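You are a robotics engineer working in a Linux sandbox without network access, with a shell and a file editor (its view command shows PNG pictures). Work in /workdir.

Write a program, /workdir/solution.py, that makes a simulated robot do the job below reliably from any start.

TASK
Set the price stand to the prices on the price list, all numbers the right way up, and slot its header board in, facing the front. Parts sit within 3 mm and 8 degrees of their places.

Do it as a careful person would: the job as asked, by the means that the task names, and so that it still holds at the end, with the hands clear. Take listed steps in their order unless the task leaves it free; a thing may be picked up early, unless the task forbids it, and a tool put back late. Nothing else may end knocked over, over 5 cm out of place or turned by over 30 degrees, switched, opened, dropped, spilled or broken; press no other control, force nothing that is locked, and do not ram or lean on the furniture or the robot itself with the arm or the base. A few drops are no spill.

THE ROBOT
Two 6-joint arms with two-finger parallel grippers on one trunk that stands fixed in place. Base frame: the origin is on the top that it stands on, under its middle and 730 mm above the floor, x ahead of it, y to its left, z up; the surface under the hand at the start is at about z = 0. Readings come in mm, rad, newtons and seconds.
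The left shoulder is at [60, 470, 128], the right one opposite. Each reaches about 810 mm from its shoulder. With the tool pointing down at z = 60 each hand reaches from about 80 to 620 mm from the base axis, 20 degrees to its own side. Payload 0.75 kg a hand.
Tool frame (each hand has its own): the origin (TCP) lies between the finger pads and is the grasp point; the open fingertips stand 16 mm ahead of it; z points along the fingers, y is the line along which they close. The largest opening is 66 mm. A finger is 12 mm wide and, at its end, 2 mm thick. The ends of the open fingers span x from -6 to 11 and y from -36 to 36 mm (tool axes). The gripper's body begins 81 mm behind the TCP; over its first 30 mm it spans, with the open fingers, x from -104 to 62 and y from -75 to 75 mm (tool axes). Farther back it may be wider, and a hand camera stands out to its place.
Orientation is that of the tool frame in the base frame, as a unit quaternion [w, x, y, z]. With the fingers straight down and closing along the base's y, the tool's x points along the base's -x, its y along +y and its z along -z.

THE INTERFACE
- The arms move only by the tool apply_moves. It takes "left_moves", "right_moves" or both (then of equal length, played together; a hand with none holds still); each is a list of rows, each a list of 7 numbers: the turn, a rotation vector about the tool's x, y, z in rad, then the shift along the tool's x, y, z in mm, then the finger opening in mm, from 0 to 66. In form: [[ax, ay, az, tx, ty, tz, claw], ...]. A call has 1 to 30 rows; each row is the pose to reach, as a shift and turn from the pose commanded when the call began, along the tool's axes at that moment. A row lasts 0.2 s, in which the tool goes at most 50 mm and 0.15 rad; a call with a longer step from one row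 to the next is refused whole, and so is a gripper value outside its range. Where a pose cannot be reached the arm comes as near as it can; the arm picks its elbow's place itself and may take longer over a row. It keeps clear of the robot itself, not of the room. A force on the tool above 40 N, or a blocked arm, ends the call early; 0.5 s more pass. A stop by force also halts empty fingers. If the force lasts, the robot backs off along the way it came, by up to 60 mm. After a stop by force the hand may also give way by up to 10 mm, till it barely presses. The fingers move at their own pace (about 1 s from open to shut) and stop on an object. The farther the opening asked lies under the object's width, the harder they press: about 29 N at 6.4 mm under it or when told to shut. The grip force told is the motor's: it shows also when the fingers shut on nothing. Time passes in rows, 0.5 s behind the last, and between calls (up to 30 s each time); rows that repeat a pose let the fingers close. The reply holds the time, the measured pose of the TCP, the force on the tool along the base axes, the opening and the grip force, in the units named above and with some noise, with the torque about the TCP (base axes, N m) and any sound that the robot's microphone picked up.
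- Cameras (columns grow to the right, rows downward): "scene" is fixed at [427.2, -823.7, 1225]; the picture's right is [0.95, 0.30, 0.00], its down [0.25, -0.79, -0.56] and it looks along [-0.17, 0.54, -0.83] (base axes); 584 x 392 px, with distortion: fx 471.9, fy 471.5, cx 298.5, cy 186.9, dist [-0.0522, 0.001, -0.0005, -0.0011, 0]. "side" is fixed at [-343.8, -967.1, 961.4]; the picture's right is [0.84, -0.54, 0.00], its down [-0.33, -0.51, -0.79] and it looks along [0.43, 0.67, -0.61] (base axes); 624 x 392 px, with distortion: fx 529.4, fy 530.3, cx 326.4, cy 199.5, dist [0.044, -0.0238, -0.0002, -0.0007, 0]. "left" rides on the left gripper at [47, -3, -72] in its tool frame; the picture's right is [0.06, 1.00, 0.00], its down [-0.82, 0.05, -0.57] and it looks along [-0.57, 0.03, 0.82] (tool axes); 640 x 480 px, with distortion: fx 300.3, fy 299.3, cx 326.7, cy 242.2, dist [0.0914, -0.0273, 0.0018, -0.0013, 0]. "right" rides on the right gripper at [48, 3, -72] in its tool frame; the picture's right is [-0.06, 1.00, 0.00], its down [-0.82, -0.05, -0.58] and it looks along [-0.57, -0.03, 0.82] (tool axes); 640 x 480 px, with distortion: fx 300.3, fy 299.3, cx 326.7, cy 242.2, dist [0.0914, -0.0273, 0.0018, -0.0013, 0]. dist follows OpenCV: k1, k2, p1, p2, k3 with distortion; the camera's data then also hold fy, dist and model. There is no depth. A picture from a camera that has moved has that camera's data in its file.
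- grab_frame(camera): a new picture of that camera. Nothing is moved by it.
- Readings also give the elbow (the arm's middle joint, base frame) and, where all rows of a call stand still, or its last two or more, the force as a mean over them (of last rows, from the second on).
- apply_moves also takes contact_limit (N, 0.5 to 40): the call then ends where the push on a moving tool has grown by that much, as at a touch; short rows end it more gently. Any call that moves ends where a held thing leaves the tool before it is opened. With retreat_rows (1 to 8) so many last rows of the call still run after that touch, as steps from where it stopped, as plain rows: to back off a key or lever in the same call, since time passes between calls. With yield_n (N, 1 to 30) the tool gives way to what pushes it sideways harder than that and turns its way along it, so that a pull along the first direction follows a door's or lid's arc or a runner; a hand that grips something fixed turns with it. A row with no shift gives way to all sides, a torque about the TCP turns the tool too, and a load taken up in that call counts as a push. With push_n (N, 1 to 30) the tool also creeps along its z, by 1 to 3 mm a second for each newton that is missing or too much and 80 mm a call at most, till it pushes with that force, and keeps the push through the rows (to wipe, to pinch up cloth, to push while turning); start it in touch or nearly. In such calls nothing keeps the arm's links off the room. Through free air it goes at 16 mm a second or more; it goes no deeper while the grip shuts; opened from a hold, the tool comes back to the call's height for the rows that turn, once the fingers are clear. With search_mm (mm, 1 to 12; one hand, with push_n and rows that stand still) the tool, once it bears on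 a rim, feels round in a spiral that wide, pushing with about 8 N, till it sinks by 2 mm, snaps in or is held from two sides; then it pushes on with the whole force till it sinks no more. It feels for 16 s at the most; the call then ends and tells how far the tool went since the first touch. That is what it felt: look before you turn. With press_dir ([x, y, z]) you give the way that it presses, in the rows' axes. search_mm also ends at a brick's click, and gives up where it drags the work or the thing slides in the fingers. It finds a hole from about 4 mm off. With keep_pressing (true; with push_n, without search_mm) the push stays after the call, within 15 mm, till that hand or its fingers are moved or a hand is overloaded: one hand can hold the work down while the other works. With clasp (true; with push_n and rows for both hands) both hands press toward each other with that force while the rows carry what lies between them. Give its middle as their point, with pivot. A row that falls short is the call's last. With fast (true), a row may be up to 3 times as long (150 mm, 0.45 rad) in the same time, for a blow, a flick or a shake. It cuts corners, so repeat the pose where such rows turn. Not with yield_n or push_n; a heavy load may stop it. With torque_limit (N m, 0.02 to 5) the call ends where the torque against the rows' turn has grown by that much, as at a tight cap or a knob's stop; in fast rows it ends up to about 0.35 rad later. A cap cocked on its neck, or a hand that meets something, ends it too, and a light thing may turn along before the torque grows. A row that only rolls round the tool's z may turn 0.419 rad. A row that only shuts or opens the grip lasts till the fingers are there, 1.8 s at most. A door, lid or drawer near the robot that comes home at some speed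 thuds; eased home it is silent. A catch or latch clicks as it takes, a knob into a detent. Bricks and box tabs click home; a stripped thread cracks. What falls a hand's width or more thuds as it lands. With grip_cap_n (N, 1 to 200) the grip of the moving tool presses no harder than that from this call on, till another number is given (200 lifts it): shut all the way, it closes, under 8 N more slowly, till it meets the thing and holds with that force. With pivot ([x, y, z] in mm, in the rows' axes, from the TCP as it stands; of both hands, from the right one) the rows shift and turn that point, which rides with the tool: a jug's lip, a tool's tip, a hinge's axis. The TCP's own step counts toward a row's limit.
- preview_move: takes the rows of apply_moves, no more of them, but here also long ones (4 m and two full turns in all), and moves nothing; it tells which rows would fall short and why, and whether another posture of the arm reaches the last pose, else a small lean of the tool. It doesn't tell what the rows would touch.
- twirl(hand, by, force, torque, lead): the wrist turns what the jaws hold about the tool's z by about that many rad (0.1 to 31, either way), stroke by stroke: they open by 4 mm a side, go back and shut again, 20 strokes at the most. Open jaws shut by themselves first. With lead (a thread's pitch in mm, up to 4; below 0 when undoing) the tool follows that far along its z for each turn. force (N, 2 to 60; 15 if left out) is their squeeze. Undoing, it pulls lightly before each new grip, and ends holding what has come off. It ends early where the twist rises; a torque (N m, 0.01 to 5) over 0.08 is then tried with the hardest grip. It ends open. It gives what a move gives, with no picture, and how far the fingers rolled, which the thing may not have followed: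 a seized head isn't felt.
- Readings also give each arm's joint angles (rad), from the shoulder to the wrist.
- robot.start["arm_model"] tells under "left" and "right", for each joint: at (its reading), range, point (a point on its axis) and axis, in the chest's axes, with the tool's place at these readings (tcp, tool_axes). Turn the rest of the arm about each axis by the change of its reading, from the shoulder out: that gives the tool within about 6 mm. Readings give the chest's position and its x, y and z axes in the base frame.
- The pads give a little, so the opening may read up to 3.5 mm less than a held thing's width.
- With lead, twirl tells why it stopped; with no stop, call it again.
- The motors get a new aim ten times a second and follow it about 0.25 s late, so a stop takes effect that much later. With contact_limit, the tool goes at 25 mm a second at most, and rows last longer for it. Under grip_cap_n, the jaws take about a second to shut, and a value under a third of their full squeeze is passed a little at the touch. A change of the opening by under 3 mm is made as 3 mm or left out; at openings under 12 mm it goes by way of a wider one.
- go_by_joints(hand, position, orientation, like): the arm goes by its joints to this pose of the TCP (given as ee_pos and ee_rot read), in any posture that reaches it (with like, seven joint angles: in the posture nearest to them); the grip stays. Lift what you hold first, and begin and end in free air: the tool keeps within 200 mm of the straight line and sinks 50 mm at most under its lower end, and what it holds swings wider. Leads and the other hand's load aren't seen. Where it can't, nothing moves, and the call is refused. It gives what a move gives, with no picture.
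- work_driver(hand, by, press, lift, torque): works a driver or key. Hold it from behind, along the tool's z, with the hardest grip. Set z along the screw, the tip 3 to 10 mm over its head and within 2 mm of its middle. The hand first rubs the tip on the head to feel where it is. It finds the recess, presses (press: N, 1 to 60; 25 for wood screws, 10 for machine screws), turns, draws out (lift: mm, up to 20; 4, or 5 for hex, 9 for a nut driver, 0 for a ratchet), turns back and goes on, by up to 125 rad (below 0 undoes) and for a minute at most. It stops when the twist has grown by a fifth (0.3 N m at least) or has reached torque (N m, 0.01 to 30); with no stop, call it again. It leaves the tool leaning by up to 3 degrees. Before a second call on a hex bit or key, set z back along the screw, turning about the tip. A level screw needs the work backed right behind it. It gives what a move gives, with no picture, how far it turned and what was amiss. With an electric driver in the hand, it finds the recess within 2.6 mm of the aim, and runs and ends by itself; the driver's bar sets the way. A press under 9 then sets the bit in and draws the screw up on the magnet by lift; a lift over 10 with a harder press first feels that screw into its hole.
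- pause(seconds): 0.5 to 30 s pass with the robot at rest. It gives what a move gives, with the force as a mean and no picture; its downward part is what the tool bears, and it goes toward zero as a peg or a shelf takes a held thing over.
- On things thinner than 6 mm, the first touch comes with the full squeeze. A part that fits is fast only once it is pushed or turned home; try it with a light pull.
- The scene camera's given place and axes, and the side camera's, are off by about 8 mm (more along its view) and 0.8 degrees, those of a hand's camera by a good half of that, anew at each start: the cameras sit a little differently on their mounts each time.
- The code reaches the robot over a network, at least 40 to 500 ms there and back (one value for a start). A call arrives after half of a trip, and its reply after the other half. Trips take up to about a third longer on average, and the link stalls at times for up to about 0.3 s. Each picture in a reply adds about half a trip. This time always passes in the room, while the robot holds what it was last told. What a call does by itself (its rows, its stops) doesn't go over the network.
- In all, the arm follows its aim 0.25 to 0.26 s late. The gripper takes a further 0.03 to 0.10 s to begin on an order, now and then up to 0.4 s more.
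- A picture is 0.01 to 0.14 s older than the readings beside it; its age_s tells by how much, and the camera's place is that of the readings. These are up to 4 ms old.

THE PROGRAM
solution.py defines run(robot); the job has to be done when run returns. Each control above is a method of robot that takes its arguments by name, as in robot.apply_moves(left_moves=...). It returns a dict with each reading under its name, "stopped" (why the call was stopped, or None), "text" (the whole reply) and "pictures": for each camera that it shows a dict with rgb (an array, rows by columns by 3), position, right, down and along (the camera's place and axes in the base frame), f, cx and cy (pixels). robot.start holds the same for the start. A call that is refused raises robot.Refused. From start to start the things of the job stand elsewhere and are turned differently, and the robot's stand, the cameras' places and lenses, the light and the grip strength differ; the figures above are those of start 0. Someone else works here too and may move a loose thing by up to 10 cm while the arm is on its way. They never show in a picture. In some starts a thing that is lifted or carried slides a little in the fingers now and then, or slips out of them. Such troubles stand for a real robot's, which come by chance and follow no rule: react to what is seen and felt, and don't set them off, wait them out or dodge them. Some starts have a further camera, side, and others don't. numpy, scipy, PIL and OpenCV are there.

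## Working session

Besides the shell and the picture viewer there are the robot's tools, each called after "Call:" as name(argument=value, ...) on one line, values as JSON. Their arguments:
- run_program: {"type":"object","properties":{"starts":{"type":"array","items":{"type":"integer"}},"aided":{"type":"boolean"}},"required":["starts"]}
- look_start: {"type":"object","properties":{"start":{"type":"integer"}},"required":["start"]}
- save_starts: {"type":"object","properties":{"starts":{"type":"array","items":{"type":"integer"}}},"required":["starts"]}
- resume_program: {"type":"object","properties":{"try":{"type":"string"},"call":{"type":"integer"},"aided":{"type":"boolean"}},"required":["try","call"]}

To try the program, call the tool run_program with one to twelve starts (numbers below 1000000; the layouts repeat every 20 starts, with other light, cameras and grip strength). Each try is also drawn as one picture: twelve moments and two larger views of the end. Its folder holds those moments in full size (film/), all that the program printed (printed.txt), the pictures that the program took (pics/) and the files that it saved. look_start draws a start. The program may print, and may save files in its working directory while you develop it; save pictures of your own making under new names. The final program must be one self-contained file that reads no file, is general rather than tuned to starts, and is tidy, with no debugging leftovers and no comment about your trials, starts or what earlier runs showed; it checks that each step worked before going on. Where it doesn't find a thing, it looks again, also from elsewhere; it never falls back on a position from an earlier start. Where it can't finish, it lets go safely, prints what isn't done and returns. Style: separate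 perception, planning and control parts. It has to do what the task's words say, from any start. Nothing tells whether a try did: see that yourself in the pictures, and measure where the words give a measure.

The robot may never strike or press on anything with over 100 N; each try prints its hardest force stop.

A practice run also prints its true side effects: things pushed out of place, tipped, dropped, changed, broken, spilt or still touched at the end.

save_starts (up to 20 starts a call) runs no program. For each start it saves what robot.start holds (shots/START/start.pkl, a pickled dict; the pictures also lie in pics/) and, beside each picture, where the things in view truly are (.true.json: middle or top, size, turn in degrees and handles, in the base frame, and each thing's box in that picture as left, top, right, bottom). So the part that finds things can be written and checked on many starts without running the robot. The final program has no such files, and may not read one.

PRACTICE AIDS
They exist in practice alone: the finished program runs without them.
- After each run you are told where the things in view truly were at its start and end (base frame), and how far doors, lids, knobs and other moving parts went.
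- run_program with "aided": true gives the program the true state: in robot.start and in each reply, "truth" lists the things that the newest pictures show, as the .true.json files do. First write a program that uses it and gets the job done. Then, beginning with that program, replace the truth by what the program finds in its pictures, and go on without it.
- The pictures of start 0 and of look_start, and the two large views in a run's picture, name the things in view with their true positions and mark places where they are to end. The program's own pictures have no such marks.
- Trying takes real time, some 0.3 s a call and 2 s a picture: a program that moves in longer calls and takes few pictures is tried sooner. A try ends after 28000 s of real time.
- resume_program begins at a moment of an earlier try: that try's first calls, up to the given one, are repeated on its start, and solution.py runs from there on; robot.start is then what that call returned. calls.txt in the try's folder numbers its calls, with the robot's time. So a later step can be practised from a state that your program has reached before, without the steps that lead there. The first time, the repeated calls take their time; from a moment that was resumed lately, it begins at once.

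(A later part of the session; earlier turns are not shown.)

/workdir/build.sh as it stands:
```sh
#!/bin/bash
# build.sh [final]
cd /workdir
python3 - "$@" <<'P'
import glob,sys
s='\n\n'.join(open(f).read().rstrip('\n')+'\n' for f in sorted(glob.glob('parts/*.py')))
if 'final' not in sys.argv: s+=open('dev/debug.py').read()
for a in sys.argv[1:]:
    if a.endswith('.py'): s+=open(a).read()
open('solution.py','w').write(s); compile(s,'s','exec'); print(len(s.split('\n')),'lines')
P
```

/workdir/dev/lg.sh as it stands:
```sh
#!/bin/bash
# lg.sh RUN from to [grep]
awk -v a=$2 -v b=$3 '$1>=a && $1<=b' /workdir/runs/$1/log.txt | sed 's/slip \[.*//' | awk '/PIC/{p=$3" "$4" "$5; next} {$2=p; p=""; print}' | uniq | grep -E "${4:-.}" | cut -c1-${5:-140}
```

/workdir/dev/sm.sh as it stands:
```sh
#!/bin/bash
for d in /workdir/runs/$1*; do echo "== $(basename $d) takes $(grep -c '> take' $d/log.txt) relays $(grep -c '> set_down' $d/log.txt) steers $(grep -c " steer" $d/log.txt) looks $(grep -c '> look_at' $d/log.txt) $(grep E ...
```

Call:
run_program(starts=[615,605,614,618,763,788,712,721])

```text
start 615: the program ran to its end; ended at 736 s after 299 calls; force stops 0; side effects: none; picture: runs/033_start615/film.png
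truly, at the start (base frame, mm): price stand middle [264.0, -6.0, 28.0], turned -78.0 degrees; number two block middle [354.0, -312.0, 16.0], turned -66.0 degrees; number seven block middle [277.0, -230.0, 16.0], turned -14.0 degrees; number zero block middle [190.0, -270.0, 16.0], turned -103.0 degrees; number three block middle [390.0, 175.0, 16.0], turned -61.0 degrees; number two block middle [271.0, 158.0, 16.0], turned 174.0 degrees; number zero block middle [242.0, -178.0, 16.0], turned 0.0 degrees; number eight block middle [435.0, 130.0, 16.0], turned -62.0 degrees; number six block middle [169.0, 178.0, 16.0], turned 14.0 degrees; number zero block middle [285.0, 318.0, 16.0], turned 35.0 degrees; number one block middle [191.0, -190.0, 16.0], turned 2.0 degrees; number zero block middle [323.0, 269.0, 16.0], turned 169.0 degrees; number eight block middle [298.0, -175.0, 16.0], turned -99.0 degrees; number zero block middle [351.0, -224.0, 16.0], turned -110.0 degrees; header board middle [458.0, -271.0, 39.0], turned -107.0 degrees; number nine block middle [345.0, -165.0, 16.0], turned -89.0 degrees
truly, at the end (base frame, mm): price stand middle [264.0, -7.0, 28.0], turned -78.0 degrees; number two block middle [183.0, -33.0, 25.0], turned -77.0 degrees; number seven block middle [190.0, -63.0, 25.0], turned -78.0 degrees; number zero block middle [324.0, -2.0, 52.0], turned -78.0 degrees; number three block middle [230.0, -22.0, 34.0], turned -78.0 degrees; number two block middle [237.0, -53.0, 34.0], turned -77.0 degrees; number zero block middle [290.0, -73.0, 43.0], turned -78.0 degrees; number eight block middle [277.0, -12.0, 43.0], turned -78.0 degrees; number six block middle [284.0, -43.0, 43.0], turned -78.0 degrees; number zero block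 middle [337.0, -63.0, 52.0], turned -78.0 degrees; number one block middle [317.0, 28.0, 52.0], turned -78.0 degrees; number zero block middle [244.0, -83.0, 34.0], turned -77.0 degrees; number eight block middle [331.0, -32.0, 52.0], turned -78.0 degrees; number zero block middle [196.0, -93.0, 25.0], turned -78.0 degrees; header board middle [358.0, 14.0, 75.0], turned -78.0 degrees; white bonbon middle [300.0, -411.0, 14.0], turned -81.0 degrees

start 605: the program ran to its end; ended at 640 s after 300 calls; force stops 0; side effects: none; picture: runs/033_start605/film.png
truly, at the start (base frame, mm): price stand middle [291.0, 90.0, 28.0], turned -83.0 degrees; number two block middle [104.0, -149.0, 16.0], turned -78.0 degrees; number seven block middle [179.0, -95.0, 16.0], turned -21.0 degrees; number zero block middle [370.0, -211.0, 16.0], turned -65.0 degrees; number three block middle [174.0, 319.0, 16.0], turned -51.0 degrees; number two block middle [396.0, 310.0, 16.0], turned -172.0 degrees; number zero block middle [230.0, -62.0, 16.0], turned 5.0 degrees; number eight block middle [376.0, 259.0, 16.0], turned -50.0 degrees; number six block middle [129.0, 128.0, 16.0], turned -19.0 degrees; number zero block middle [127.0, 255.0, 16.0], turned 27.0 degrees; number one block middle [246.0, -163.0, 16.0], turned 15.0 degrees; number zero block middle [327.0, 308.0, 16.0], turned -174.0 degrees; number eight block middle [299.0, -68.0, 16.0], turned -93.0 degrees; number zero block middle [424.0, -100.0, 16.0], turned -106.0 degrees; header board middle [515.0, -130.0, 39.0], turned -115.0 degrees; number nine block middle [345.0, -65.0, 16.0], turned -89.0 degrees
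truly, at the end (base frame, mm): price stand middle [291.0, 90.0, 28.0], turned -83.0 degrees; number two block middle [260.0, 47.0, 34.0], turned -83.0 degrees; number seven block middle [212.0, 40.0, 25.0], turned -82.0 degrees; number zero block middle [312.0, 22.0, 43.0], turned -82.0 degrees; number three block middle [256.0, 77.0, 34.0], turned -83.0 degrees; number two block middle [208.0, 71.0, 25.0], turned -83.0 degrees; number zero block middle [216.0, 10.0, 25.0], turned -82.0 degrees; number eight block middle [355.0, 59.0, 52.0], turned -83.0 degrees; number six block middle [308.0, 53.0, 43.0], turned -82.0 degrees; number zero block middle [359.0, 28.0, 52.0], turned -83.0 degrees; number one block middle [347.0, 120.0, 52.0], turned -83.0 degrees; number zero block middle [351.0, 89.0, 52.0], turned -83.0 degrees; number eight block middle [303.0, 83.0, 43.0], turned -83.0 degrees; number zero block middle [264.0, 16.0, 34.0], turned -83.0 degrees; header board middle [387.0, 103.0, 75.0], turned -83.0 degrees; heart bonbon middle [300.0, -423.0, 14.0], turned -87.0 degrees

start 614: the program ran to its end; ended at 694 s after 288 calls; force stops 0; side effects: none; picture: runs/033_start614/film.png
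truly, at the start (base frame, mm): price stand middle [356.0, -11.0, 28.0], turned 83.0 degrees; number two block middle [168.0, -307.0, 16.0], turned -55.0 degrees; number seven block middle [265.0, -216.0, 16.0], turned 7.0 degrees; number zero block middle [302.0, -295.0, 16.0], turned -132.0 degrees; number three block middle [177.0, 241.0, 16.0], turned -85.0 degrees; number two block middle [174.0, 120.0, 16.0], turned -172.0 degrees; number zero block middle [161.0, -129.0, 16.0], turned 36.0 degrees; number eight block middle [308.0, 153.0, 16.0], turned -47.0 degrees; number six block middle [181.0, 176.0, 16.0], turned 22.0 degrees; number zero block middle [222.0, 277.0, 16.0], turned 33.0 degrees; number one block middle [235.0, -268.0, 16.0], turned -11.0 degrees; number zero block middle [440.0, 178.0, 16.0], turned -159.0 degrees; number eight block middle [277.0, -163.0, 16.0], turned -82.0 degrees; number zero block middle [345.0, -239.0, 16.0], turned -77.0 degrees; header board middle [418.0, -254.0, 39.0], turned -90.0 degrees; number four block middle [285.0, 225.0, 16.0], turned -2.0 degrees
truly, at the end (base frame, mm): price stand middle [357.0, -11.0, 28.0], turned 83.0 degrees; number two block middle [442.0, -13.0, 25.0], turned 83.0 degrees; number seven block middle [445.0, 18.0, 25.0], turned 84.0 degrees; number zero block middle [354.0, 60.0, 43.0], turned 83.0 degrees; number three block middle [394.0, -8.0, 34.0], turned 83.0 degrees; number two block middle [398.0, 24.0, 34.0], turned 83.0 degrees; number zero block middle [306.0, 66.0, 52.0], turned 83.0 degrees; number eight block middle [346.0, -1.0, 43.0], turned 83.0 degrees; number six block middle [350.0, 29.0, 43.0], turned 83.0 degrees; number zero block middle [449.0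, 48.0, 25.0], turned 83.0 degrees; number one block middle [295.0, -26.0, 52.0], turned 84.0 degrees; number zero block middle [401.0, 54.0, 34.0], turned 83.0 degrees; number eight block middle [303.0, 35.0, 52.0], turned 83.0 degrees; number zero block middle [299.0, 4.0, 52.0], turned 83.0 degrees; header board middle [261.0, 1.0, 75.0], turned 83.0 degrees; white bonbon middle [300.0, -411.0, 14.0], turned -81.0 degrees

start 618: the program ran to its end; ended at 636 s after 302 calls; force stops 0; side effects: none; picture: runs/033_start618/film.png
truly, at the start (base frame, mm): price stand middle [274.0, 109.0, 28.0], turned -97.0 degrees; number two block middle [287.0, -231.0, 16.0], turned -60.0 degrees; number seven block middle [293.0, -135.0, 16.0], turned -16.0 degrees; number zero block middle [330.0, -185.0, 16.0], turned -110.0 degrees; number three block middle [412.0, 260.0, 16.0], turned -89.0 degrees; number two block middle [283.0, 267.0, 16.0], turned -176.0 degrees; number zero block middle [106.0, 32.0, 16.0], turned -15.0 degrees; number eight block middle [466.0, 259.0, 16.0], turned -59.0 degrees; number six block middle [166.0, 264.0, 16.0], turned 31.0 degrees; number zero block middle [342.0, 276.0, 16.0], turned -14.0 degrees; number one block middle [234.0, -71.0, 16.0], turned -23.0 degrees; number zero block middle [417.0, 330.0, 16.0], turned 147.0 degrees; number eight block middle [291.0, -50.0, 16.0], turned -98.0 degrees; number zero block middle [241.0, -128.0, 16.0], turned -95.0 degrees; header board middle [415.0, -167.0, 39.0], turned -85.0 degrees; number nine block middle [345.0, -65.0, 16.0], turned -89.0 degrees
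truly, at the end (base frame, mm): price stand middle [274.0, 109.0, 28.0], turned -97.0 degrees; number two block middle [232.0, 75.0, 34.0], turned -97.0 degrees; number seven block middle [185.0, 80.0, 25.0], turned -96.0 degrees; number zero block middle [276.0, 38.0, 43.0], turned -97.0 degrees; number three block middle [236.0, 105.0, 34.0], turned -97.0 degrees; number two block middle [188.0, 111.0, 25.0], turned -97.0 degrees; number zero block middle [323.0, 33.0, 52.0], turned -97.0 degrees; number eight block middle [327.0, 63.0, 52.0], turned -97.0 degrees; number six block middle [280.0, 69.0, 43.0], turned -97.0 degrees; number zero block middle [332.0, 93.0, 52.0], turned -97.0 degrees; number one block middle [335.0, 125.0, 52.0], turned -97.0 degrees; number zero block middle [180.0, 50.0, 25.0], turned -97.0 degrees; number eight block middle [284.0, 99.0, 43.0], turned -97.0 degrees; number zero block middle [229.0, 44.0, 34.0], turned -97.0 degrees; header board middle [369.0, 97.0, 75.0], turned -97.0 degrees; heart bonbon middle [299.0, -423.0, 14.0], turned -87.0 degrees

start 763: the program ran to its end; ended at 781 s after 311 calls; force stops 0; side effects: none; picture: runs/033_start763/film.png
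truly, at the start (base frame, mm): price stand middle [336.0, 52.0, 28.0], turned -79.0 degrees; number two block middle [176.0, -160.0, 16.0], turned -122.0 degrees; number seven block middle [402.0, -104.0, 16.0], turned -2.0 degrees; number zero block middle [231.0, -217.0, 16.0], turned -88.0 degrees; number three block middle [169.0, 281.0, 16.0], turned -46.0 degrees; number two block middle [169.0, 196.0, 16.0], turned -171.0 degrees; number zero block middle [167.0, -67.0, 16.0], turned 18.0 degrees; number eight block middle [319.0, 227.0, 16.0], turned -81.0 degrees; number six block middle [262.0, 214.0, 16.0], turned 47.0 degrees; number zero block middle [206.0, 375.0, 16.0], turned 0.0 degrees; number one block middle [327.0, -235.0, 16.0], turned -8.0 degrees; number zero block middle [443.0, 227.0, 16.0], turned 174.0 degrees; number eight block middle [292.0, -132.0, 16.0], turned -128.0 degrees; number zero block middle [444.0, -115.0, 16.0], turned -113.0 degrees; header board middle [427.0, -226.0, 39.0], turned -98.0 degrees; number nine block middle [345.0, -115.0, 16.0], turned -89.0 degrees
truly, at the end (base frame, mm): price stand middle [336.0, 52.0, 28.0], turned -79.0 degrees; number two block middle [254.0, 28.0, 25.0], turned -79.0 degrees; number seven block middle [260.0, -2.0, 25.0], turned -80.0 degrees; number zero block middle [407.0, -6.0, 52.0], turned -79.0 degrees; number three block middle [301.0, 37.0, 34.0], turned -79.0 degrees; number two block middle [307.0, 7.0, 34.0], turned -79.0 degrees; number zero block middle [395.0, 56.0, 52.0], turned -80.0 degrees; number eight block middle [402.0, 25.0, 52.0], turned -79.0 degrees; number six block middle [355.0, 16.0, 43.0], turned -79.0 degrees; number zero block middle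 [313.0, -24.0, 34.0], turned -79.0 degrees; number one block middle [390.0, 86.0, 52.0], turned -78.0 degrees; number zero block middle [360.0, -14.0, 43.0], turned -79.0 degrees; number eight block middle [349.0, 46.0, 43.0], turned -80.0 degrees; number zero block middle [266.0, -33.0, 25.0], turned -79.0 degrees; header board middle [430.0, 70.0, 75.0], turned -79.0 degrees; white bonbon middle [300.0, -417.0, 14.0], turned -89.0 degrees

start 788: the program ran to its end; ended at 667 s after 298 calls; force stops 0; side effects: none; picture: runs/033_start788/film.png
truly, at the start (base frame, mm): price stand middle [332.0, -87.0, 28.0], turned -93.0 degrees; number two block middle [281.0, -429.0, 16.0], turned -122.0 degrees; number seven block middle [154.0, -237.0, 16.0], turned -21.0 degrees; number zero block middle [411.0, -257.0, 16.0], turned -89.0 degrees; number three block middle [354.0, 194.0, 16.0], turned -113.0 degrees; number two block middle [276.0, 71.0, 16.0], turned 144.0 degrees; number zero block middle [135.0, -126.0, 16.0], turned -8.0 degrees; number eight block middle [395.0, 73.0, 16.0], turned -104.0 degrees; number six block middle [352.0, 66.0, 16.0], turned 17.0 degrees; number zero block middle [287.0, 179.0, 16.0], turned -24.0 degrees; number one block middle [274.0, -374.0, 16.0], turned -18.0 degrees; number zero block middle [418.0, 140.0, 16.0], turned -176.0 degrees; number eight block middle [280.0, -250.0, 16.0], turned -104.0 degrees; number zero block middle [270.0, -308.0, 16.0], turned -112.0 degrees; header board middle [427.0, -365.0, 39.0], turned -86.0 degrees; number four block middle [285.0, 125.0, 16.0], turned -2.0 degrees
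truly, at the end (base frame, mm): price stand middle [332.0, -87.0, 28.0], turned -93.0 degrees; number two block middle [292.0, -124.0, 34.0], turned -93.0 degrees; number seven block middle [245.0, -121.0, 25.0], turned -93.0 degrees; number zero block middle [291.0, -155.0, 34.0], turned -93.0 degrees; number three block middle [295.0, -94.0, 34.0], turned -93.0 degrees; number two block middle [246.0, -91.0, 25.0], turned -93.0 degrees; number zero block middle [391.0, -99.0, 52.0], turned -93.0 degrees; number eight block middle [342.0, -96.0, 43.0], turned -94.0 degrees; number six block middle [340.0, -127.0, 43.0], turned -93.0 degrees; number zero block middle [243.0, -152.0, 25.0], turned -94.0 degrees; number one block middle [392.0, -68.0, 52.0], turned -93.0 degrees; number zero block middle [339.0, -158.0, 43.0], turned -93.0 degrees; number eight block middle [389.0, -129.0, 52.0], turned -93.0 degrees; number zero block middle [387.0, -160.0, 52.0], turned -93.0 degrees; header board middle [427.0, -93.0, 75.0], turned -93.0 degrees; white bonbon middle [300.0, -511.0, 14.0], turned -81.0 degrees

start 712: the program ran to its end; ended at 662 s after 303 calls; force stops 0; side effects: none; picture: runs/033_start712/film.png
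truly, at the start (base frame, mm): price stand middle [363.0, 64.0, 28.0], turned -95.0 degrees; number two block middle [144.0, -181.0, 16.0], turned -64.0 degrees; number seven block middle [165.0, -91.0, 16.0], turned 36.0 degrees; number zero block middle [258.0, -226.0, 16.0], turned -75.0 degrees; number three block middle [279.0, 356.0, 16.0], turned -64.0 degrees; number two block middle [400.0, 224.0, 16.0], turned 150.0 degrees; number zero block middle [212.0, -45.0, 16.0], turned 17.0 degrees; number eight block middle [348.0, 232.0, 16.0], turned -76.0 degrees; number six block middle [125.0, 123.0, 16.0], turned 46.0 degrees; number zero block middle [97.0, 241.0, 16.0], turned -33.0 degrees; number one block middle [243.0, -160.0, 16.0], turned -24.0 degrees; number zero block middle [290.0, 231.0, 16.0], turned -165.0 degrees; number eight block middle [290.0, -135.0, 16.0], turned -127.0 degrees; number zero block middle [302.0, -83.0, 16.0], turned -90.0 degrees; header board middle [434.0, -215.0, 39.0], turned -122.0 degrees; header holder middle [434.0, -215.0, 9.0], turned -122.0 degrees
truly, at the end (base frame, mm): price stand middle [363.0, 64.0, 28.0], turned -95.0 degrees; number two block middle [278.0, 63.0, 25.0], turned -95.0 degrees; number seven block middle [276.0, 33.0, 25.0], turned -95.0 degrees; number zero block middle [369.0, -7.0, 43.0], turned -95.0 degrees; number three block middle [326.0, 59.0, 34.0], turned -95.0 degrees; number two block middle [323.0, 29.0, 34.0], turned -94.0 degrees; number zero block middle [321.0, -2.0, 34.0], turned -96.0 degrees; number eight block middle [419.0, 20.0, 52.0], turned -95.0 degrees; number six block middle [371.0, 25.0, 43.0], turned -95.0 degrees; number zero block middle [416.0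, -11.0, 52.0], turned -95.0 degrees; number one block middle [424.0, 82.0, 52.0], turned -95.0 degrees; number zero block middle [422.0, 51.0, 52.0], turned -95.0 degrees; number eight block middle [374.0, 56.0, 43.0], turned -95.0 degrees; number zero block middle [273.0, 2.0, 25.0], turned -95.0 degrees; header board middle [459.0, 57.0, 75.0], turned -95.0 degrees; white bonbon middle [300.0, -417.0, 14.0], turned -89.0 degrees

start 721: the program ran to its end; ended at 758 s after 332 calls; force stops 0; side effects: none; picture: runs/033_start721/film.png
truly, at the start (base frame, mm): price stand middle [355.0, 11.0, 28.0], turned 175.0 degrees; number two block middle [185.0, -182.0, 16.0], turned -98.0 degrees; number seven block middle [274.0, -226.0, 16.0], turned 22.0 degrees; number zero block middle [241.0, -291.0, 16.0], turned -69.0 degrees; number three block middle [158.0, 222.0, 16.0], turned -68.0 degrees; number two block middle [153.0, 86.0, 16.0], turned -161.0 degrees; number zero block middle [199.0, -105.0, 16.0], turned 11.0 degrees; number eight block middle [363.0, 169.0, 16.0], turned -91.0 degrees; number six block middle [202.0, 156.0, 16.0], turned -23.0 degrees; number zero block middle [324.0, 285.0, 16.0], turned -31.0 degrees; number one block middle [225.0, -159.0, 16.0], turned -3.0 degrees; number zero block middle [439.0, 235.0, 16.0], turned -166.0 degrees; number eight block middle [293.0, -159.0, 16.0], turned -124.0 degrees; number zero block middle [330.0, -261.0, 16.0], turned -57.0 degrees; header board middle [433.0, -233.0, 39.0], turned -79.0 degrees; number nine block middle [345.0, -165.0, 16.0], turned -89.0 degrees
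truly, at the end (base frame, mm): price stand middle [355.0, 11.0, 28.0], turned 175.0 degrees; number two block middle [353.0, 96.0, 25.0], turned 175.0 degrees; number seven block middle [323.0, 99.0, 25.0], turned 176.0 degrees; number zero block middle [284.0, 6.0, 43.0], turned 176.0 degrees; number three block middle [350.0, 48.0, 34.0], turned 176.0 degrees; number two block middle [319.0, 51.0, 34.0], turned 176.0 degrees; number zero block middle [292.0, 102.0, 25.0], turned 176.0 degrees; number eight block middle [311.0, -45.0, 52.0], turned 176.0 degrees; number six block middle [315.0, 3.0, 43.0], turned 175.0 degrees; number zero block middle [342.0, -47.0, 52.0], turned 176.0 degrees; number one block middle [373.0, -50.0, 52.0], turned 176.0 degrees; number zero block middle [280.0, -42.0, 52.0], turned 176.0 degrees; number eight block middle [346.0, 1.0, 43.0], turned 175.0 degrees; number zero block middle [288.0, 53.0, 34.0], turned 175.0 degrees; header board middle [347.0, -84.0, 75.0], turned 176.0 degrees; white bonbon middle [300.0, -411.0, 14.0], turned -81.0 degrees
```

```bash
cd /workdir; dev/sm.sh 033 120 10; cat dev/p_slip.py; ./build.sh dev/p_slip.py
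```

```text
== 033_start605 takes 15 relays 1 steers 77 looks 2 300  640.3 END cpu 70.33 rss 253
== 033_start614 takes 15 relays 0 steers 71 looks 3 288  693.6 END cpu 69.33 rss 254
      1 260  625.7     !!! Setback the board wasn't gripped
== 033_start615 takes 14 relays 0 steers 75 looks 9 299  735.5 END cpu 73.42 rss 266
== 033_start618 takes 14 relays 0 steers 93 looks 3 302  635.6 END cpu 75.68 rss 253
== 033_start712 takes 15 relays 1 steers 76 looks 5 303  662.4 END cpu 78.78 rss 263
== 033_start721 takes 16 relays 2 steers 92 looks 4 332  757.8 END cpu 73.59 rss 255
== 033_start763 takes 16 relays 1 steers 75 looks 5 311  780.6 END cpu 87.86 rss 264
      1 154  388.9   !!! Setback the block has gone
== 033_start788 takes 16 relays 1 steers 73 looks 3 298  666.8 END cpu 77.04 rss 253
      1 198  435.7   !!! Setback the block has gone

_rng=np.random.default_rng(); _play=Hand._play; _SLIP=dict(block=0.008,board=0.0,most=5)
def _play2(self,aims,**limits):
    rate=self.load and _SLIP['board' if self.load.kind is BOARD else 'block']
    k=_rng.geometric(rate) if rate and _SLIP['most'] else 999
    if k>=min(len(aims),20): return _play(self,aims,**limits)
    _SLIP['most']-=1; steps=[]
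    for one,other in zip([self.aim]+aims,aims):
        d,a=apart(one,other); n=1+int(max(d/45,a/.145)); steps+=[between(one,other,(j+1)/n) for j in range(n)]
    steps=steps[:k+2]; steps+=[steps[-1]]*(k+9-len(steps))
    rows=[[*untwist(inverse(self.aim)@a).tolist(),float(self.width+9) if k<=j<k+4 else 0.0] for j,a in enumerate(steps)]
    self._read(self.robot.apply_moves(**{self.side+'_moves':rows})); self.aim=steps[-1]; log('!!! FORCED',self.load.kind,self.tool,self.width)
    if self.width>.5*self.load.width: return _play(self,aims[k:],**limits)
    load=self.load; self.load=None
    _play(self,[self.aim]+aims[-3:] if len(aims)<8 else aims[k+2:] or [self.aim])
    raise Dropped(self.tool@load.in_hand)
Hand._play=_play2
2914 lines
```

```bash
cd /workdir; dev/lg.sh 033_start614 248 272 "." 170
```

```text
248 PIC 50 right sees price stand 4
248  < insert = None cpu1.0
248  block track 1 Fit(79/79 P(3.6,-45.2,141.1 yaw85.6 tilt145.3)) [0.6, -0.9, 0.0, 0.3, 0.1, 0.0] 0.98
248  < block_in_hole [3 3] = True
248  block track 0 None
248  < block_in_hole [0 0] = False
248  block track 7 None
248  < block_in_hole [0 1] = False
248  block track 2 Fit(83/94 P(-140.5,-30.2,189.6 yaw87.2 tilt145.6)) [-0.4, -1.1, -1.3, 0.5, -2.3, -2.3] 0.93
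248  < block_in_hole [0 2] = False
248  block track 0 None
248  < block_in_hole [1 0] = False
248  block track 2 None
248  < block_in_hole [1 1] = False
248  block track 3 Fit(85/85 P(-91.1,-27.0,179.1 yaw86.9 tilt145.5)) [-0.1, -1.0, -1.1, 0.1, -0.8, -1.4] 0.96
248  < block_in_hole [1 2] = True
248  block track 0 None
248  < block_in_hole [2 0] = False
248  block track 6 None
248  < block_in_hole [2 1] = False
248  block track 8 None
248  < block_in_hole [2 2] = False
248  block track 0 Fit(83/83 P(9.0,30.2,194.6 yaw85.8 tilt144.8)) [0.5, -0.3, -0.2, -0.1, -0.3, 0.3] 0.97
248  < block_in_hole [3 0] = True
248  block track 8 Fit(84/84 P(7.1,4.6,175.3 yaw85.3 tilt144.1)) [0.4, 0.3, 0.2, -1.2, -0.1, 1.1] 0.97
248  < block_in_hole [3 1] = True
248  block track 0 Fit(89/89 P(5.2,-20.4,158.3 yaw86.1 tilt144.2)) [0.5, 0.3, -0.4, -0.5, -0.1, 0.4] 0.99
248  < block_in_hole [3 2] = True
248  block track 1 Fit(79/79 P(3.6,-45.2,141.1 yaw85.6 tilt145.3)) [0.6, -0.9, 0.0, 0.3, 0.1, 0.0] 0.98
248  < block_in_hole [3 3] = True
248  > look_at [454.5, 48.1, 37.3] [-0.3, 0.0, -0.9] 180
249  . follow r P(453.6,0.5,130.8 yaw0.0 tilt154.5) err [-1.3, -0.6, -2.8] 0.59 F [-15.0, -13.0, -3.0] w 65.80
250 PIC 51 right sees price stand
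250  < look_at = True
250  block track 0 Fit(94/96 P(9.0,-87.1,182.0 yaw-162.6 tilt133.2)) [1.1, -0.1, -0.1, -0.0, 0.4, -0.1] 0.99
250  < block_in_hole [0 0] = True
250  block track 7 Fit(88/88 P(36.9,-78.3,172.9 yaw-163.4 tilt133.1)) [0.9, -0.6, 0.6, 0.4, 0.5, 0.0] 0.99
250  < block_in_hole [0 1] = True
250  block track 2 Fit(86/88 P(65.7,-69.3,163.0 yaw-162.6 tilt132.7)) [0.8, 0.2, 0.3, -0.3, 0.0, 0.4] 0.99
250  < block_in_hole [0 2] = True
250  block track 0 Fit(94/96 P(5.0,-46.4,208.8 yaw-162.4 tilt132.2)) [0.3, 0.3, 0.0, -0.0, 0.5, -0.4] 0.99
250  < block_in_hole [1 0] = True
250  block track 2 Fit(81/81 P(33.0,-37.8,199.8 yaw-162.0 tilt132.2)) [0.2, 0.2, -0.6, 0.3, 0.5, -0.6] 0.99
250  < block_in_hole [1 1] = True
250  block track 0 Fit(90/96 P(0.7,-5.8,235.4 yaw-162.2 tilt132.1)) [0.3, 0.5, -0.1, 0.1, 0.5, -0.5] 0.98
250  < block_in_hole [2 0] = True
250  block track 6 Fit(78/80 P(29.2,2.9,225.6 yaw-162.5 tilt132.2)) [-0.0, -0.2, -0.4, -0.3, -0.2, -0.4] 0.98
250  < block_in_hole [2 1] = True
250  block track 8 Fit(86/89 P(56.7,11.7,215.9 yaw-162.6 tilt131.7)) [-0.5, -0.1, -0.1, 0.3, -0.5, 0.4] 0.98
250  < block_in_hole [2 2] = True
250  < choose = None
250  > take
250  > look_at [421.2, -255.5, 42.3] [0.7, -0.0, -0.7] 230
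251  . follow r P(354.6,-232.5,178.6 yaw-120.0 tilt154.5) err [-0.9, -0.2, -0.5] 0.19 F [5.0, 6.0, -0.0] w 65.80
252 PIC 52 right sees price stand header board
252  < look_at = True
252  < plan [92 items] = T(G(R P(2.4,0.0,51.0 yaw180.0 tilt180.0) o30.0 c0.02) o30.0 c0.13 via None)
252  > straddle right P(421.7,-255.4,7.3 yaw-90.5 tilt0.8) G(R P(2.4,0.0,51.0 yaw180.0 tilt180.0) o30.0 c0.02) [-0.0, 0.0, 1.0]
254  . follow r P(420.4,-258.0,108.3 yaw89.5 tilt179.2) err [-0.8, 0.2, -0.2] 0.37 F [-4.0, -3.0, -0.0] w 29.80
255 PIC 53 right sees
255  < from_hold Hold P(421.7,-255.4,7.3 yaw-90.5 tilt0.8) M [20 12 6 3 2] = P(421.1,-255.3,7.4 yaw-90.6 tilt0.8)
256  . follow r P(419.9,-257.9,98.3 yaw89.4 tilt179.2) err [-0.1, 0.4, -0.7] 0.21 F [0.0, 2.0, 4.0] w 29.80
257  . follow r P(420.4,-257.9,58.3 yaw89.4 tilt179.2) err [0.7, -0.8, -1.0] 0.34 F [1.0, 1.0, 3.0] w 29.80
258  . steer r P(420.4,-257.9,58.3 yaw89.4 tilt179.2) err [-1.8, -0.8, -3.6] 0.80 F [-6.0, -4.0, -1.0] w 29.80
260  . follow r P(417.8,-258.7,109.7 yaw89.6 tilt179.6) err [-0.4, -0.0, 0.1] 0.23 F [0.0, -1.0, -5.0] w 29.80
260  !!! Setback the board wasn't gripped
260  > take
260  > look_at [421.2, -255.5, 42.3] [0.7, -0.0, -0.7] 230
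261  . follow r P(348.1,-283.0,174.4 yaw150.0 tilt148.4) err [-0.3, -0.6, 0.2] 0.09 F [6.0, 3.0, 2.0] w 65.80
262 PIC 54 right sees header board
262  < look_at = True cpu1.0
262  < plan [91 items] = T(G(R P(-27.6,0.0,51.0 yaw180.0 tilt180.0) o30.0 c0.20) o30.0 c0.45 via None)
262  > straddle right P(421.7,-255.4,7.3 yaw-90.5 tilt0.8) G(R P(-27.6,0.0,51.0 yaw180.0 tilt180.0) o30.0 c0.20) [-0.0, 0.0, 1.0]
263  . follow r P(420.7,-227.9,108.4 yaw89.5 tilt179.2) err [-1.0, 1.0, -0.1] 0.29 F [-8.0, -4.0, -1.0] w 29.80
264 PIC 55 right sees
264  < from_hold Hold P(421.7,-255.4,7.3 yaw-90.5 tilt0.8) M [20 12 6 3 2] = P(421.0,-255.3,7.3 yaw-90.6 tilt0.8)
265  . follow r P(420.1,-227.8,98.4 yaw89.4 tilt179.2) err [0.9, 0.6, -0.2] 0.19 F [-0.0, 1.0, 4.0] w 29.80
266  . follow r P(420.6,-227.8,58.4 yaw89.4 tilt179.2) err [0.3, 0.5, -0.5] 0.14 F [1.0, 0.0, 3.0] w 29.80
267  . steer r P(420.6,-227.8,58.4 yaw89.4 tilt179.2) err [-1.0, -0.4, -1.2] 0.49 F [-7.0, -5.0, 0.0] w 29.80
268  < straddle = None
269  . follow r P(420.1,-227.6,91.9 yaw89.4 tilt179.6) err [-0.9, -0.4, -1.4] 0.15 F [0.0, 0.0, -5.0] w 3.80
269  < take = None cpu1.6
269  > insert right
271  . follow r P(262.6,-25.8,138.0 yaw-97.2 tilt179.9) err [-0.2, 0.8, -1.3] 0.33 F [1.0, 0.0, 3.0] w 3.80
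272  . follow l P(409.3,56.5,181.5 yaw-0.0 tilt148.4) err [0.9, 1.4, -2.6] 0.35 F [-14.0, 10.0, -4.0] w 65.80
```

Call:
run_program(starts=[800,801,803,804,809,814], aided=true)

```text
start 800: the program ran to its end; ended at 1079 s after 462 calls; force stops 0; side effects: none; picture: runs/034_start800/film.png
truly, at the start (base frame, mm): price stand middle [329.0, -97.0, 28.0], turned -78.0 degrees; number two block middle [184.0, -419.0, 16.0], turned -116.0 degrees; number seven block middle [298.0, -343.0, 16.0], turned 0.0 degrees; number zero block middle [335.0, -399.0, 16.0], turned -75.0 degrees; number three block middle [402.0, 139.0, 16.0], turned -47.0 degrees; number two block middle [151.0, -19.0, 16.0], turned 171.0 degrees; number zero block middle [130.0, -197.0, 16.0], turned 35.0 degrees; number eight block middle [393.0, 74.0, 16.0], turned -100.0 degrees; number six block middle [281.0, 71.0, 16.0], turned 38.0 degrees; number zero block middle [109.0, 132.0, 16.0], turned 12.0 degrees; number one block middle [170.0, -329.0, 16.0], turned 18.0 degrees; number zero block middle [455.0, 97.0, 16.0], turned -162.0 degrees; number eight block middle [223.0, -277.0, 16.0], turned -74.0 degrees; number zero block middle [362.0, -323.0, 16.0], turned -123.0 degrees; header board middle [449.0, -383.0, 39.0], turned -95.0 degrees; white bonbon middle [300.0, -511.0, 14.0], turned -81.0 degrees
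truly, at the end (base frame, mm): price stand middle [329.0, -97.0, 28.0], turned -78.0 degrees; number two block middle [301.0, -142.0, 34.0], turned -78.0 degrees; number seven block middle [254.0, -152.0, 25.0], turned -78.0 degrees; number zero block middle [402.0, -152.0, 52.0], turned -78.0 degrees; number three block middle [294.0, -112.0, 34.0], turned -78.0 degrees; number two block middle [248.0, -122.0, 25.0], turned -77.0 degrees; number zero block middle [388.0, -92.0, 52.0], turned -78.0 degrees; number eight block middle [342.0, -102.0, 43.0], turned -78.0 degrees; number six block middle [348.0, -132.0, 43.0], turned -77.0 degrees; number zero block middle [308.0, -172.0, 34.0], turned -78.0 degrees; number one block middle [382.0, -62.0, 52.0], turned -78.0 degrees; number zero block middle [354.0, -163.0, 43.0], turned -78.0 degrees; number eight block middle [395.0, -122.0, 52.0], turned -78.0 degrees; number zero block middle [261.0, -182.0, 25.0], turned -78.0 degrees; header board middle [423.0, -77.0, 75.0], turned -78.0 degrees; white bonbon middle [300.0, -511.0, 14.0], turned -81.0 degrees

start 801: the program ran to its end; ended at 1404 s after 537 calls; force stops 0; side effects: none; picture: runs/034_start801/film.png
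truly, at the start (base frame, mm): price stand middle [355.0, 11.0, 28.0], turned 175.0 degrees; number two block middle [185.0, -182.0, 16.0], turned -98.0 degrees; number seven block middle [274.0, -226.0, 16.0], turned 22.0 degrees; number zero block middle [241.0, -291.0, 16.0], turned -69.0 degrees; number three block middle [158.0, 222.0, 16.0], turned -68.0 degrees; number two block middle [153.0, 86.0, 16.0], turned -161.0 degrees; number zero block middle [199.0, -105.0, 16.0], turned 11.0 degrees; number eight block middle [363.0, 169.0, 16.0], turned -91.0 degrees; number six block middle [202.0, 156.0, 16.0], turned -23.0 degrees; number zero block middle [324.0, 285.0, 16.0], turned -31.0 degrees; number one block middle [225.0, -159.0, 16.0], turned -3.0 degrees; number zero block middle [439.0, 235.0, 16.0], turned -166.0 degrees; number eight block middle [293.0, -159.0, 16.0], turned -124.0 degrees; number zero block middle [330.0, -261.0, 16.0], turned -57.0 degrees; header board middle [433.0, -233.0, 39.0], turned -79.0 degrees; number nine block middle [345.0, -165.0, 16.0], turned -89.0 degrees
truly, at the end (base frame, mm): price stand middle [355.0, 11.0, 28.0], turned 175.0 degrees; number two block middle [319.0, 51.0, 34.0], turned 176.0 degrees; number seven block middle [323.0, 99.0, 25.0], turned 175.0 degrees; number zero block middle [284.0, 5.0, 43.0], turned 175.0 degrees; number three block middle [350.0, 49.0, 34.0], turned 175.0 degrees; number two block middle [353.0, 97.0, 25.0], turned 175.0 degrees; number zero block middle [292.0, 102.0, 25.0], turned 174.0 degrees; number eight block middle [311.0, -45.0, 52.0], turned 176.0 degrees; number six block middle [315.0, 4.0, 43.0], turned 175.0 degrees; number zero block middle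 [342.0, -47.0, 52.0], turned 175.0 degrees; number one block middle [373.0, -49.0, 52.0], turned 176.0 degrees; number zero block middle [280.0, -42.0, 52.0], turned 175.0 degrees; number eight block middle [346.0, 0.0, 43.0], turned 175.0 degrees; number zero block middle [288.0, 54.0, 34.0], turned 176.0 degrees; header board middle [347.0, -84.0, 75.0], turned 176.0 degrees; white bonbon middle [300.0, -411.0, 14.0], turned -81.0 degrees

start 803: the program ran to its end; ended at 1459 s after 574 calls; force stops 0; side effects: none; picture: runs/034_start803/film.png
truly, at the start (base frame, mm): price stand middle [336.0, 52.0, 28.0], turned -79.0 degrees; number two block middle [176.0, -160.0, 16.0], turned -122.0 degrees; number seven block middle [402.0, -104.0, 16.0], turned -2.0 degrees; number zero block middle [231.0, -217.0, 16.0], turned -88.0 degrees; number three block middle [169.0, 281.0, 16.0], turned -46.0 degrees; number two block middle [170.0, 196.0, 16.0], turned -171.0 degrees; number zero block middle [167.0, -67.0, 16.0], turned 18.0 degrees; number eight block middle [319.0, 227.0, 16.0], turned -81.0 degrees; number six block middle [262.0, 214.0, 16.0], turned 47.0 degrees; number zero block middle [206.0, 375.0, 16.0], turned 0.0 degrees; number one block middle [327.0, -236.0, 16.0], turned -8.0 degrees; number zero block middle [443.0, 227.0, 16.0], turned 174.0 degrees; number eight block middle [292.0, -132.0, 16.0], turned -128.0 degrees; number zero block middle [444.0, -115.0, 16.0], turned -113.0 degrees; header board middle [427.0, -226.0, 39.0], turned -98.0 degrees; number nine block middle [345.0, -115.0, 16.0], turned -89.0 degrees
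truly, at the end (base frame, mm): price stand middle [336.0, 52.0, 28.0], turned -79.0 degrees; number two block middle [308.0, 7.0, 34.0], turned -79.0 degrees; number seven block middle [260.0, -2.0, 25.0], turned -79.0 degrees; number zero block middle [396.0, 56.0, 52.0], turned -79.0 degrees; number three block middle [302.0, 38.0, 34.0], turned -80.0 degrees; number two block middle [254.0, 29.0, 25.0], turned -79.0 degrees; number zero block middle [266.0, -32.0, 25.0], turned -79.0 degrees; number eight block middle [401.0, 26.0, 52.0], turned -79.0 degrees; number six block middle [354.0, 16.0, 43.0], turned -79.0 degrees; number zero block middle [313.0, -23.0, 34.0], turned -79.0 degrees; number one block middle [390.0, 86.0, 52.0], turned -79.0 degrees; number zero block middle [360.0, -14.0, 43.0], turned -79.0 degrees; number eight block middle [349.0, 47.0, 43.0], turned -79.0 degrees; number zero block middle [408.0, -5.0, 52.0], turned -78.0 degrees; header board middle [430.0, 70.0, 75.0], turned -79.0 degrees; white bonbon middle [300.0, -417.0, 14.0], turned -89.0 degrees

start 804: the program ran to its end; ended at 1210 s after 483 calls; force stops 0; side effects: none; picture: runs/034_start804/film.png
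truly, at the start (base frame, mm): price stand middle [349.0, 39.0, 28.0], turned 8.0 degrees; number two block middle [176.0, -118.0, 16.0], turned -51.0 degrees; number seven block middle [197.0, -70.0, 16.0], turned 10.0 degrees; number zero block middle [272.0, -181.0, 16.0], turned -94.0 degrees; number three block middle [340.0, 355.0, 16.0], turned -66.0 degrees; number two block middle [295.0, 235.0, 16.0], turned -175.0 degrees; number zero block middle [153.0, -45.0, 16.0], turned 19.0 degrees; number eight block middle [395.0, 197.0, 16.0], turned -105.0 degrees; number six block middle [199.0, 131.0, 16.0], turned 14.0 degrees; number zero block middle [117.0, 329.0, 16.0], turned 26.0 degrees; number one block middle [135.0, -174.0, 16.0], turned 12.0 degrees; number zero block middle [406.0, 292.0, 16.0], turned -150.0 degrees; number eight block middle [266.0, -131.0, 16.0], turned -84.0 degrees; number zero block middle [341.0, -214.0, 16.0], turned -103.0 degrees; header board middle [424.0, -207.0, 39.0], turned -81.0 degrees; number nine block middle [345.0, -115.0, 16.0], turned -89.0 degrees
truly, at the end (base frame, mm): price stand middle [349.0, 39.0, 28.0], turned 8.0 degrees; number two block middle [369.0, -44.0, 25.0], turned 8.0 degrees; number seven block middle [400.0, -39.0, 25.0], turned 8.0 degrees; number zero block middle [431.0, -35.0, 25.0], turned 8.0 degrees; number three block middle [362.0, 4.0, 34.0], turned 8.0 degrees; number two block middle [393.0, 8.0, 34.0], turned 8.0 degrees; number zero block middle [411.0, 107.0, 52.0], turned 8.0 degrees; number eight block middle [380.0, 103.0, 52.0], turned 7.0 degrees; number six block middle [386.0, 56.0, 43.0], turned 8.0 degrees; number zero block middle [349.0, 99.0, 52.0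], turned 7.0 degrees; number one block middle [319.0, 94.0, 52.0], turned 8.0 degrees; number zero block middle [423.0, 12.0, 34.0], turned 8.0 degrees; number eight block middle [356.0, 51.0, 43.0], turned 8.0 degrees; number zero block middle [417.0, 59.0, 43.0], turned 8.0 degrees; header board middle [337.0, 134.0, 75.0], turned 8.0 degrees; white bonbon middle [300.0, -417.0, 14.0], turned -89.0 degrees

start 809: the program ran to its end; ended at 596 s after 281 calls; force stops 0; side effects: none; picture: runs/034_start809/film.png
truly, at the start (base frame, mm): price stand middle [324.0, -1.0, 28.0], turned -72.0 degrees; number two block middle [140.0, -242.0, 16.0], turned -104.0 degrees; number seven block middle [269.0, -217.0, 16.0], turned 6.0 degrees; number zero block middle [339.0, -290.0, 16.0], turned -89.0 degrees; number three block middle [393.0, 201.0, 16.0], turned -68.0 degrees; number two block middle [298.0, 174.0, 16.0], turned 176.0 degrees; number zero block middle [88.0, -47.0, 16.0], turned 1.0 degrees; number eight block middle [349.0, 183.0, 16.0], turned -91.0 degrees; number six block middle [128.0, 97.0, 16.0], turned 20.0 degrees; number zero block middle [285.0, 323.0, 16.0], turned -28.0 degrees; number one block middle [128.0, -127.0, 16.0], turned -5.0 degrees; number zero block middle [324.0, 273.0, 16.0], turned 150.0 degrees; number eight block middle [250.0, -172.0, 16.0], turned -88.0 degrees; number zero block middle [345.0, -205.0, 16.0], turned -100.0 degrees; header board middle [413.0, -272.0, 39.0], turned -83.0 degrees; number nine block middle [345.0, -165.0, 16.0], turned -89.0 degrees
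truly, at the end (base frame, mm): price stand middle [324.0, -1.0, 28.0], turned -72.0 degrees; number two block middle [246.0, -35.0, 25.0], turned -72.0 degrees; number seven block middle [255.0, -64.0, 25.0], turned -72.0 degrees; number zero block middle [401.0, -50.0, 52.0], turned -72.0 degrees; number three block middle [291.0, -20.0, 34.0], turned -72.0 degrees; number two block middle [301.0, -49.0, 34.0], turned -72.0 degrees; number zero block middle [382.0, 9.0, 52.0], turned -72.0 degrees; number eight block middle [391.0, -20.0, 52.0], turned -72.0 degrees; number six block middle [346.0, -35.0, 43.0], turned -73.0 degrees; number zero block middle [355.0, -65.0, 43.0], turned -72.0 degrees; number one block middle [373.0, 39.0, 52.0], turned -72.0 degrees; number zero block middle [310.0, -79.0, 34.0], turned -72.0 degrees; number eight block middle [337.0, -6.0, 43.0], turned -72.0 degrees; number zero block middle [264.0, -93.0, 25.0], turned -72.0 degrees; header board middle [415.0, 28.0, 75.0], turned -72.0 degrees; white bonbon middle [300.0, -411.0, 14.0], turned -81.0 degrees

start 814: the program ran to its end; ended at 865 s after 390 calls; force stops 0; side effects: none; picture: runs/034_start814/film.png
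truly, at the start (base frame, mm): price stand middle [357.0, -11.0, 28.0], turned 83.0 degrees; number two block middle [168.0, -307.0, 16.0], turned -55.0 degrees; number seven block middle [265.0, -216.0, 16.0], turned 7.0 degrees; number zero block middle [303.0, -295.0, 16.0], turned -132.0 degrees; number three block middle [177.0, 241.0, 16.0], turned -85.0 degrees; number two block middle [174.0, 120.0, 16.0], turned -172.0 degrees; number zero block middle [161.0, -129.0, 16.0], turned 37.0 degrees; number eight block middle [308.0, 153.0, 16.0], turned -47.0 degrees; number six block middle [181.0, 176.0, 16.0], turned 22.0 degrees; number zero block middle [222.0, 277.0, 16.0], turned 33.0 degrees; number one block middle [235.0, -268.0, 16.0], turned -11.0 degrees; number zero block middle [439.0, 178.0, 16.0], turned -159.0 degrees; number eight block middle [277.0, -163.0, 16.0], turned -82.0 degrees; number zero block middle [345.0, -239.0, 16.0], turned -77.0 degrees; header board middle [418.0, -254.0, 39.0], turned -90.0 degrees; number nine block middle [345.0, -165.0, 16.0], turned -89.0 degrees
truly, at the end (base frame, mm): price stand middle [357.0, -10.0, 28.0], turned 83.0 degrees; number two block middle [397.0, 24.0, 34.0], turned 83.0 degrees; number seven block middle [446.0, 18.0, 25.0], turned 84.0 degrees; number zero block middle [306.0, 66.0, 52.0], turned 83.0 degrees; number three block middle [394.0, -7.0, 34.0], turned 83.0 degrees; number two block middle [442.0, -12.0, 25.0], turned 83.0 degrees; number zero block middle [354.0, 61.0, 43.0], turned 83.0 degrees; number eight block middle [346.0, -1.0, 43.0], turned 83.0 degrees; number six block middle [350.0, 29.0, 43.0], turned 83.0 degrees; number zero block middle [449.0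, 49.0, 25.0], turned 83.0 degrees; number one block middle [295.0, -26.0, 52.0], turned 83.0 degrees; number zero block middle [401.0, 55.0, 34.0], turned 83.0 degrees; number eight block middle [302.0, 36.0, 52.0], turned 83.0 degrees; number zero block middle [299.0, 5.0, 52.0], turned 83.0 degrees; header board middle [261.0, 1.0, 75.0], turned 83.0 degrees; white bonbon middle [300.0, -411.0, 14.0], turned -81.0 degrees
```

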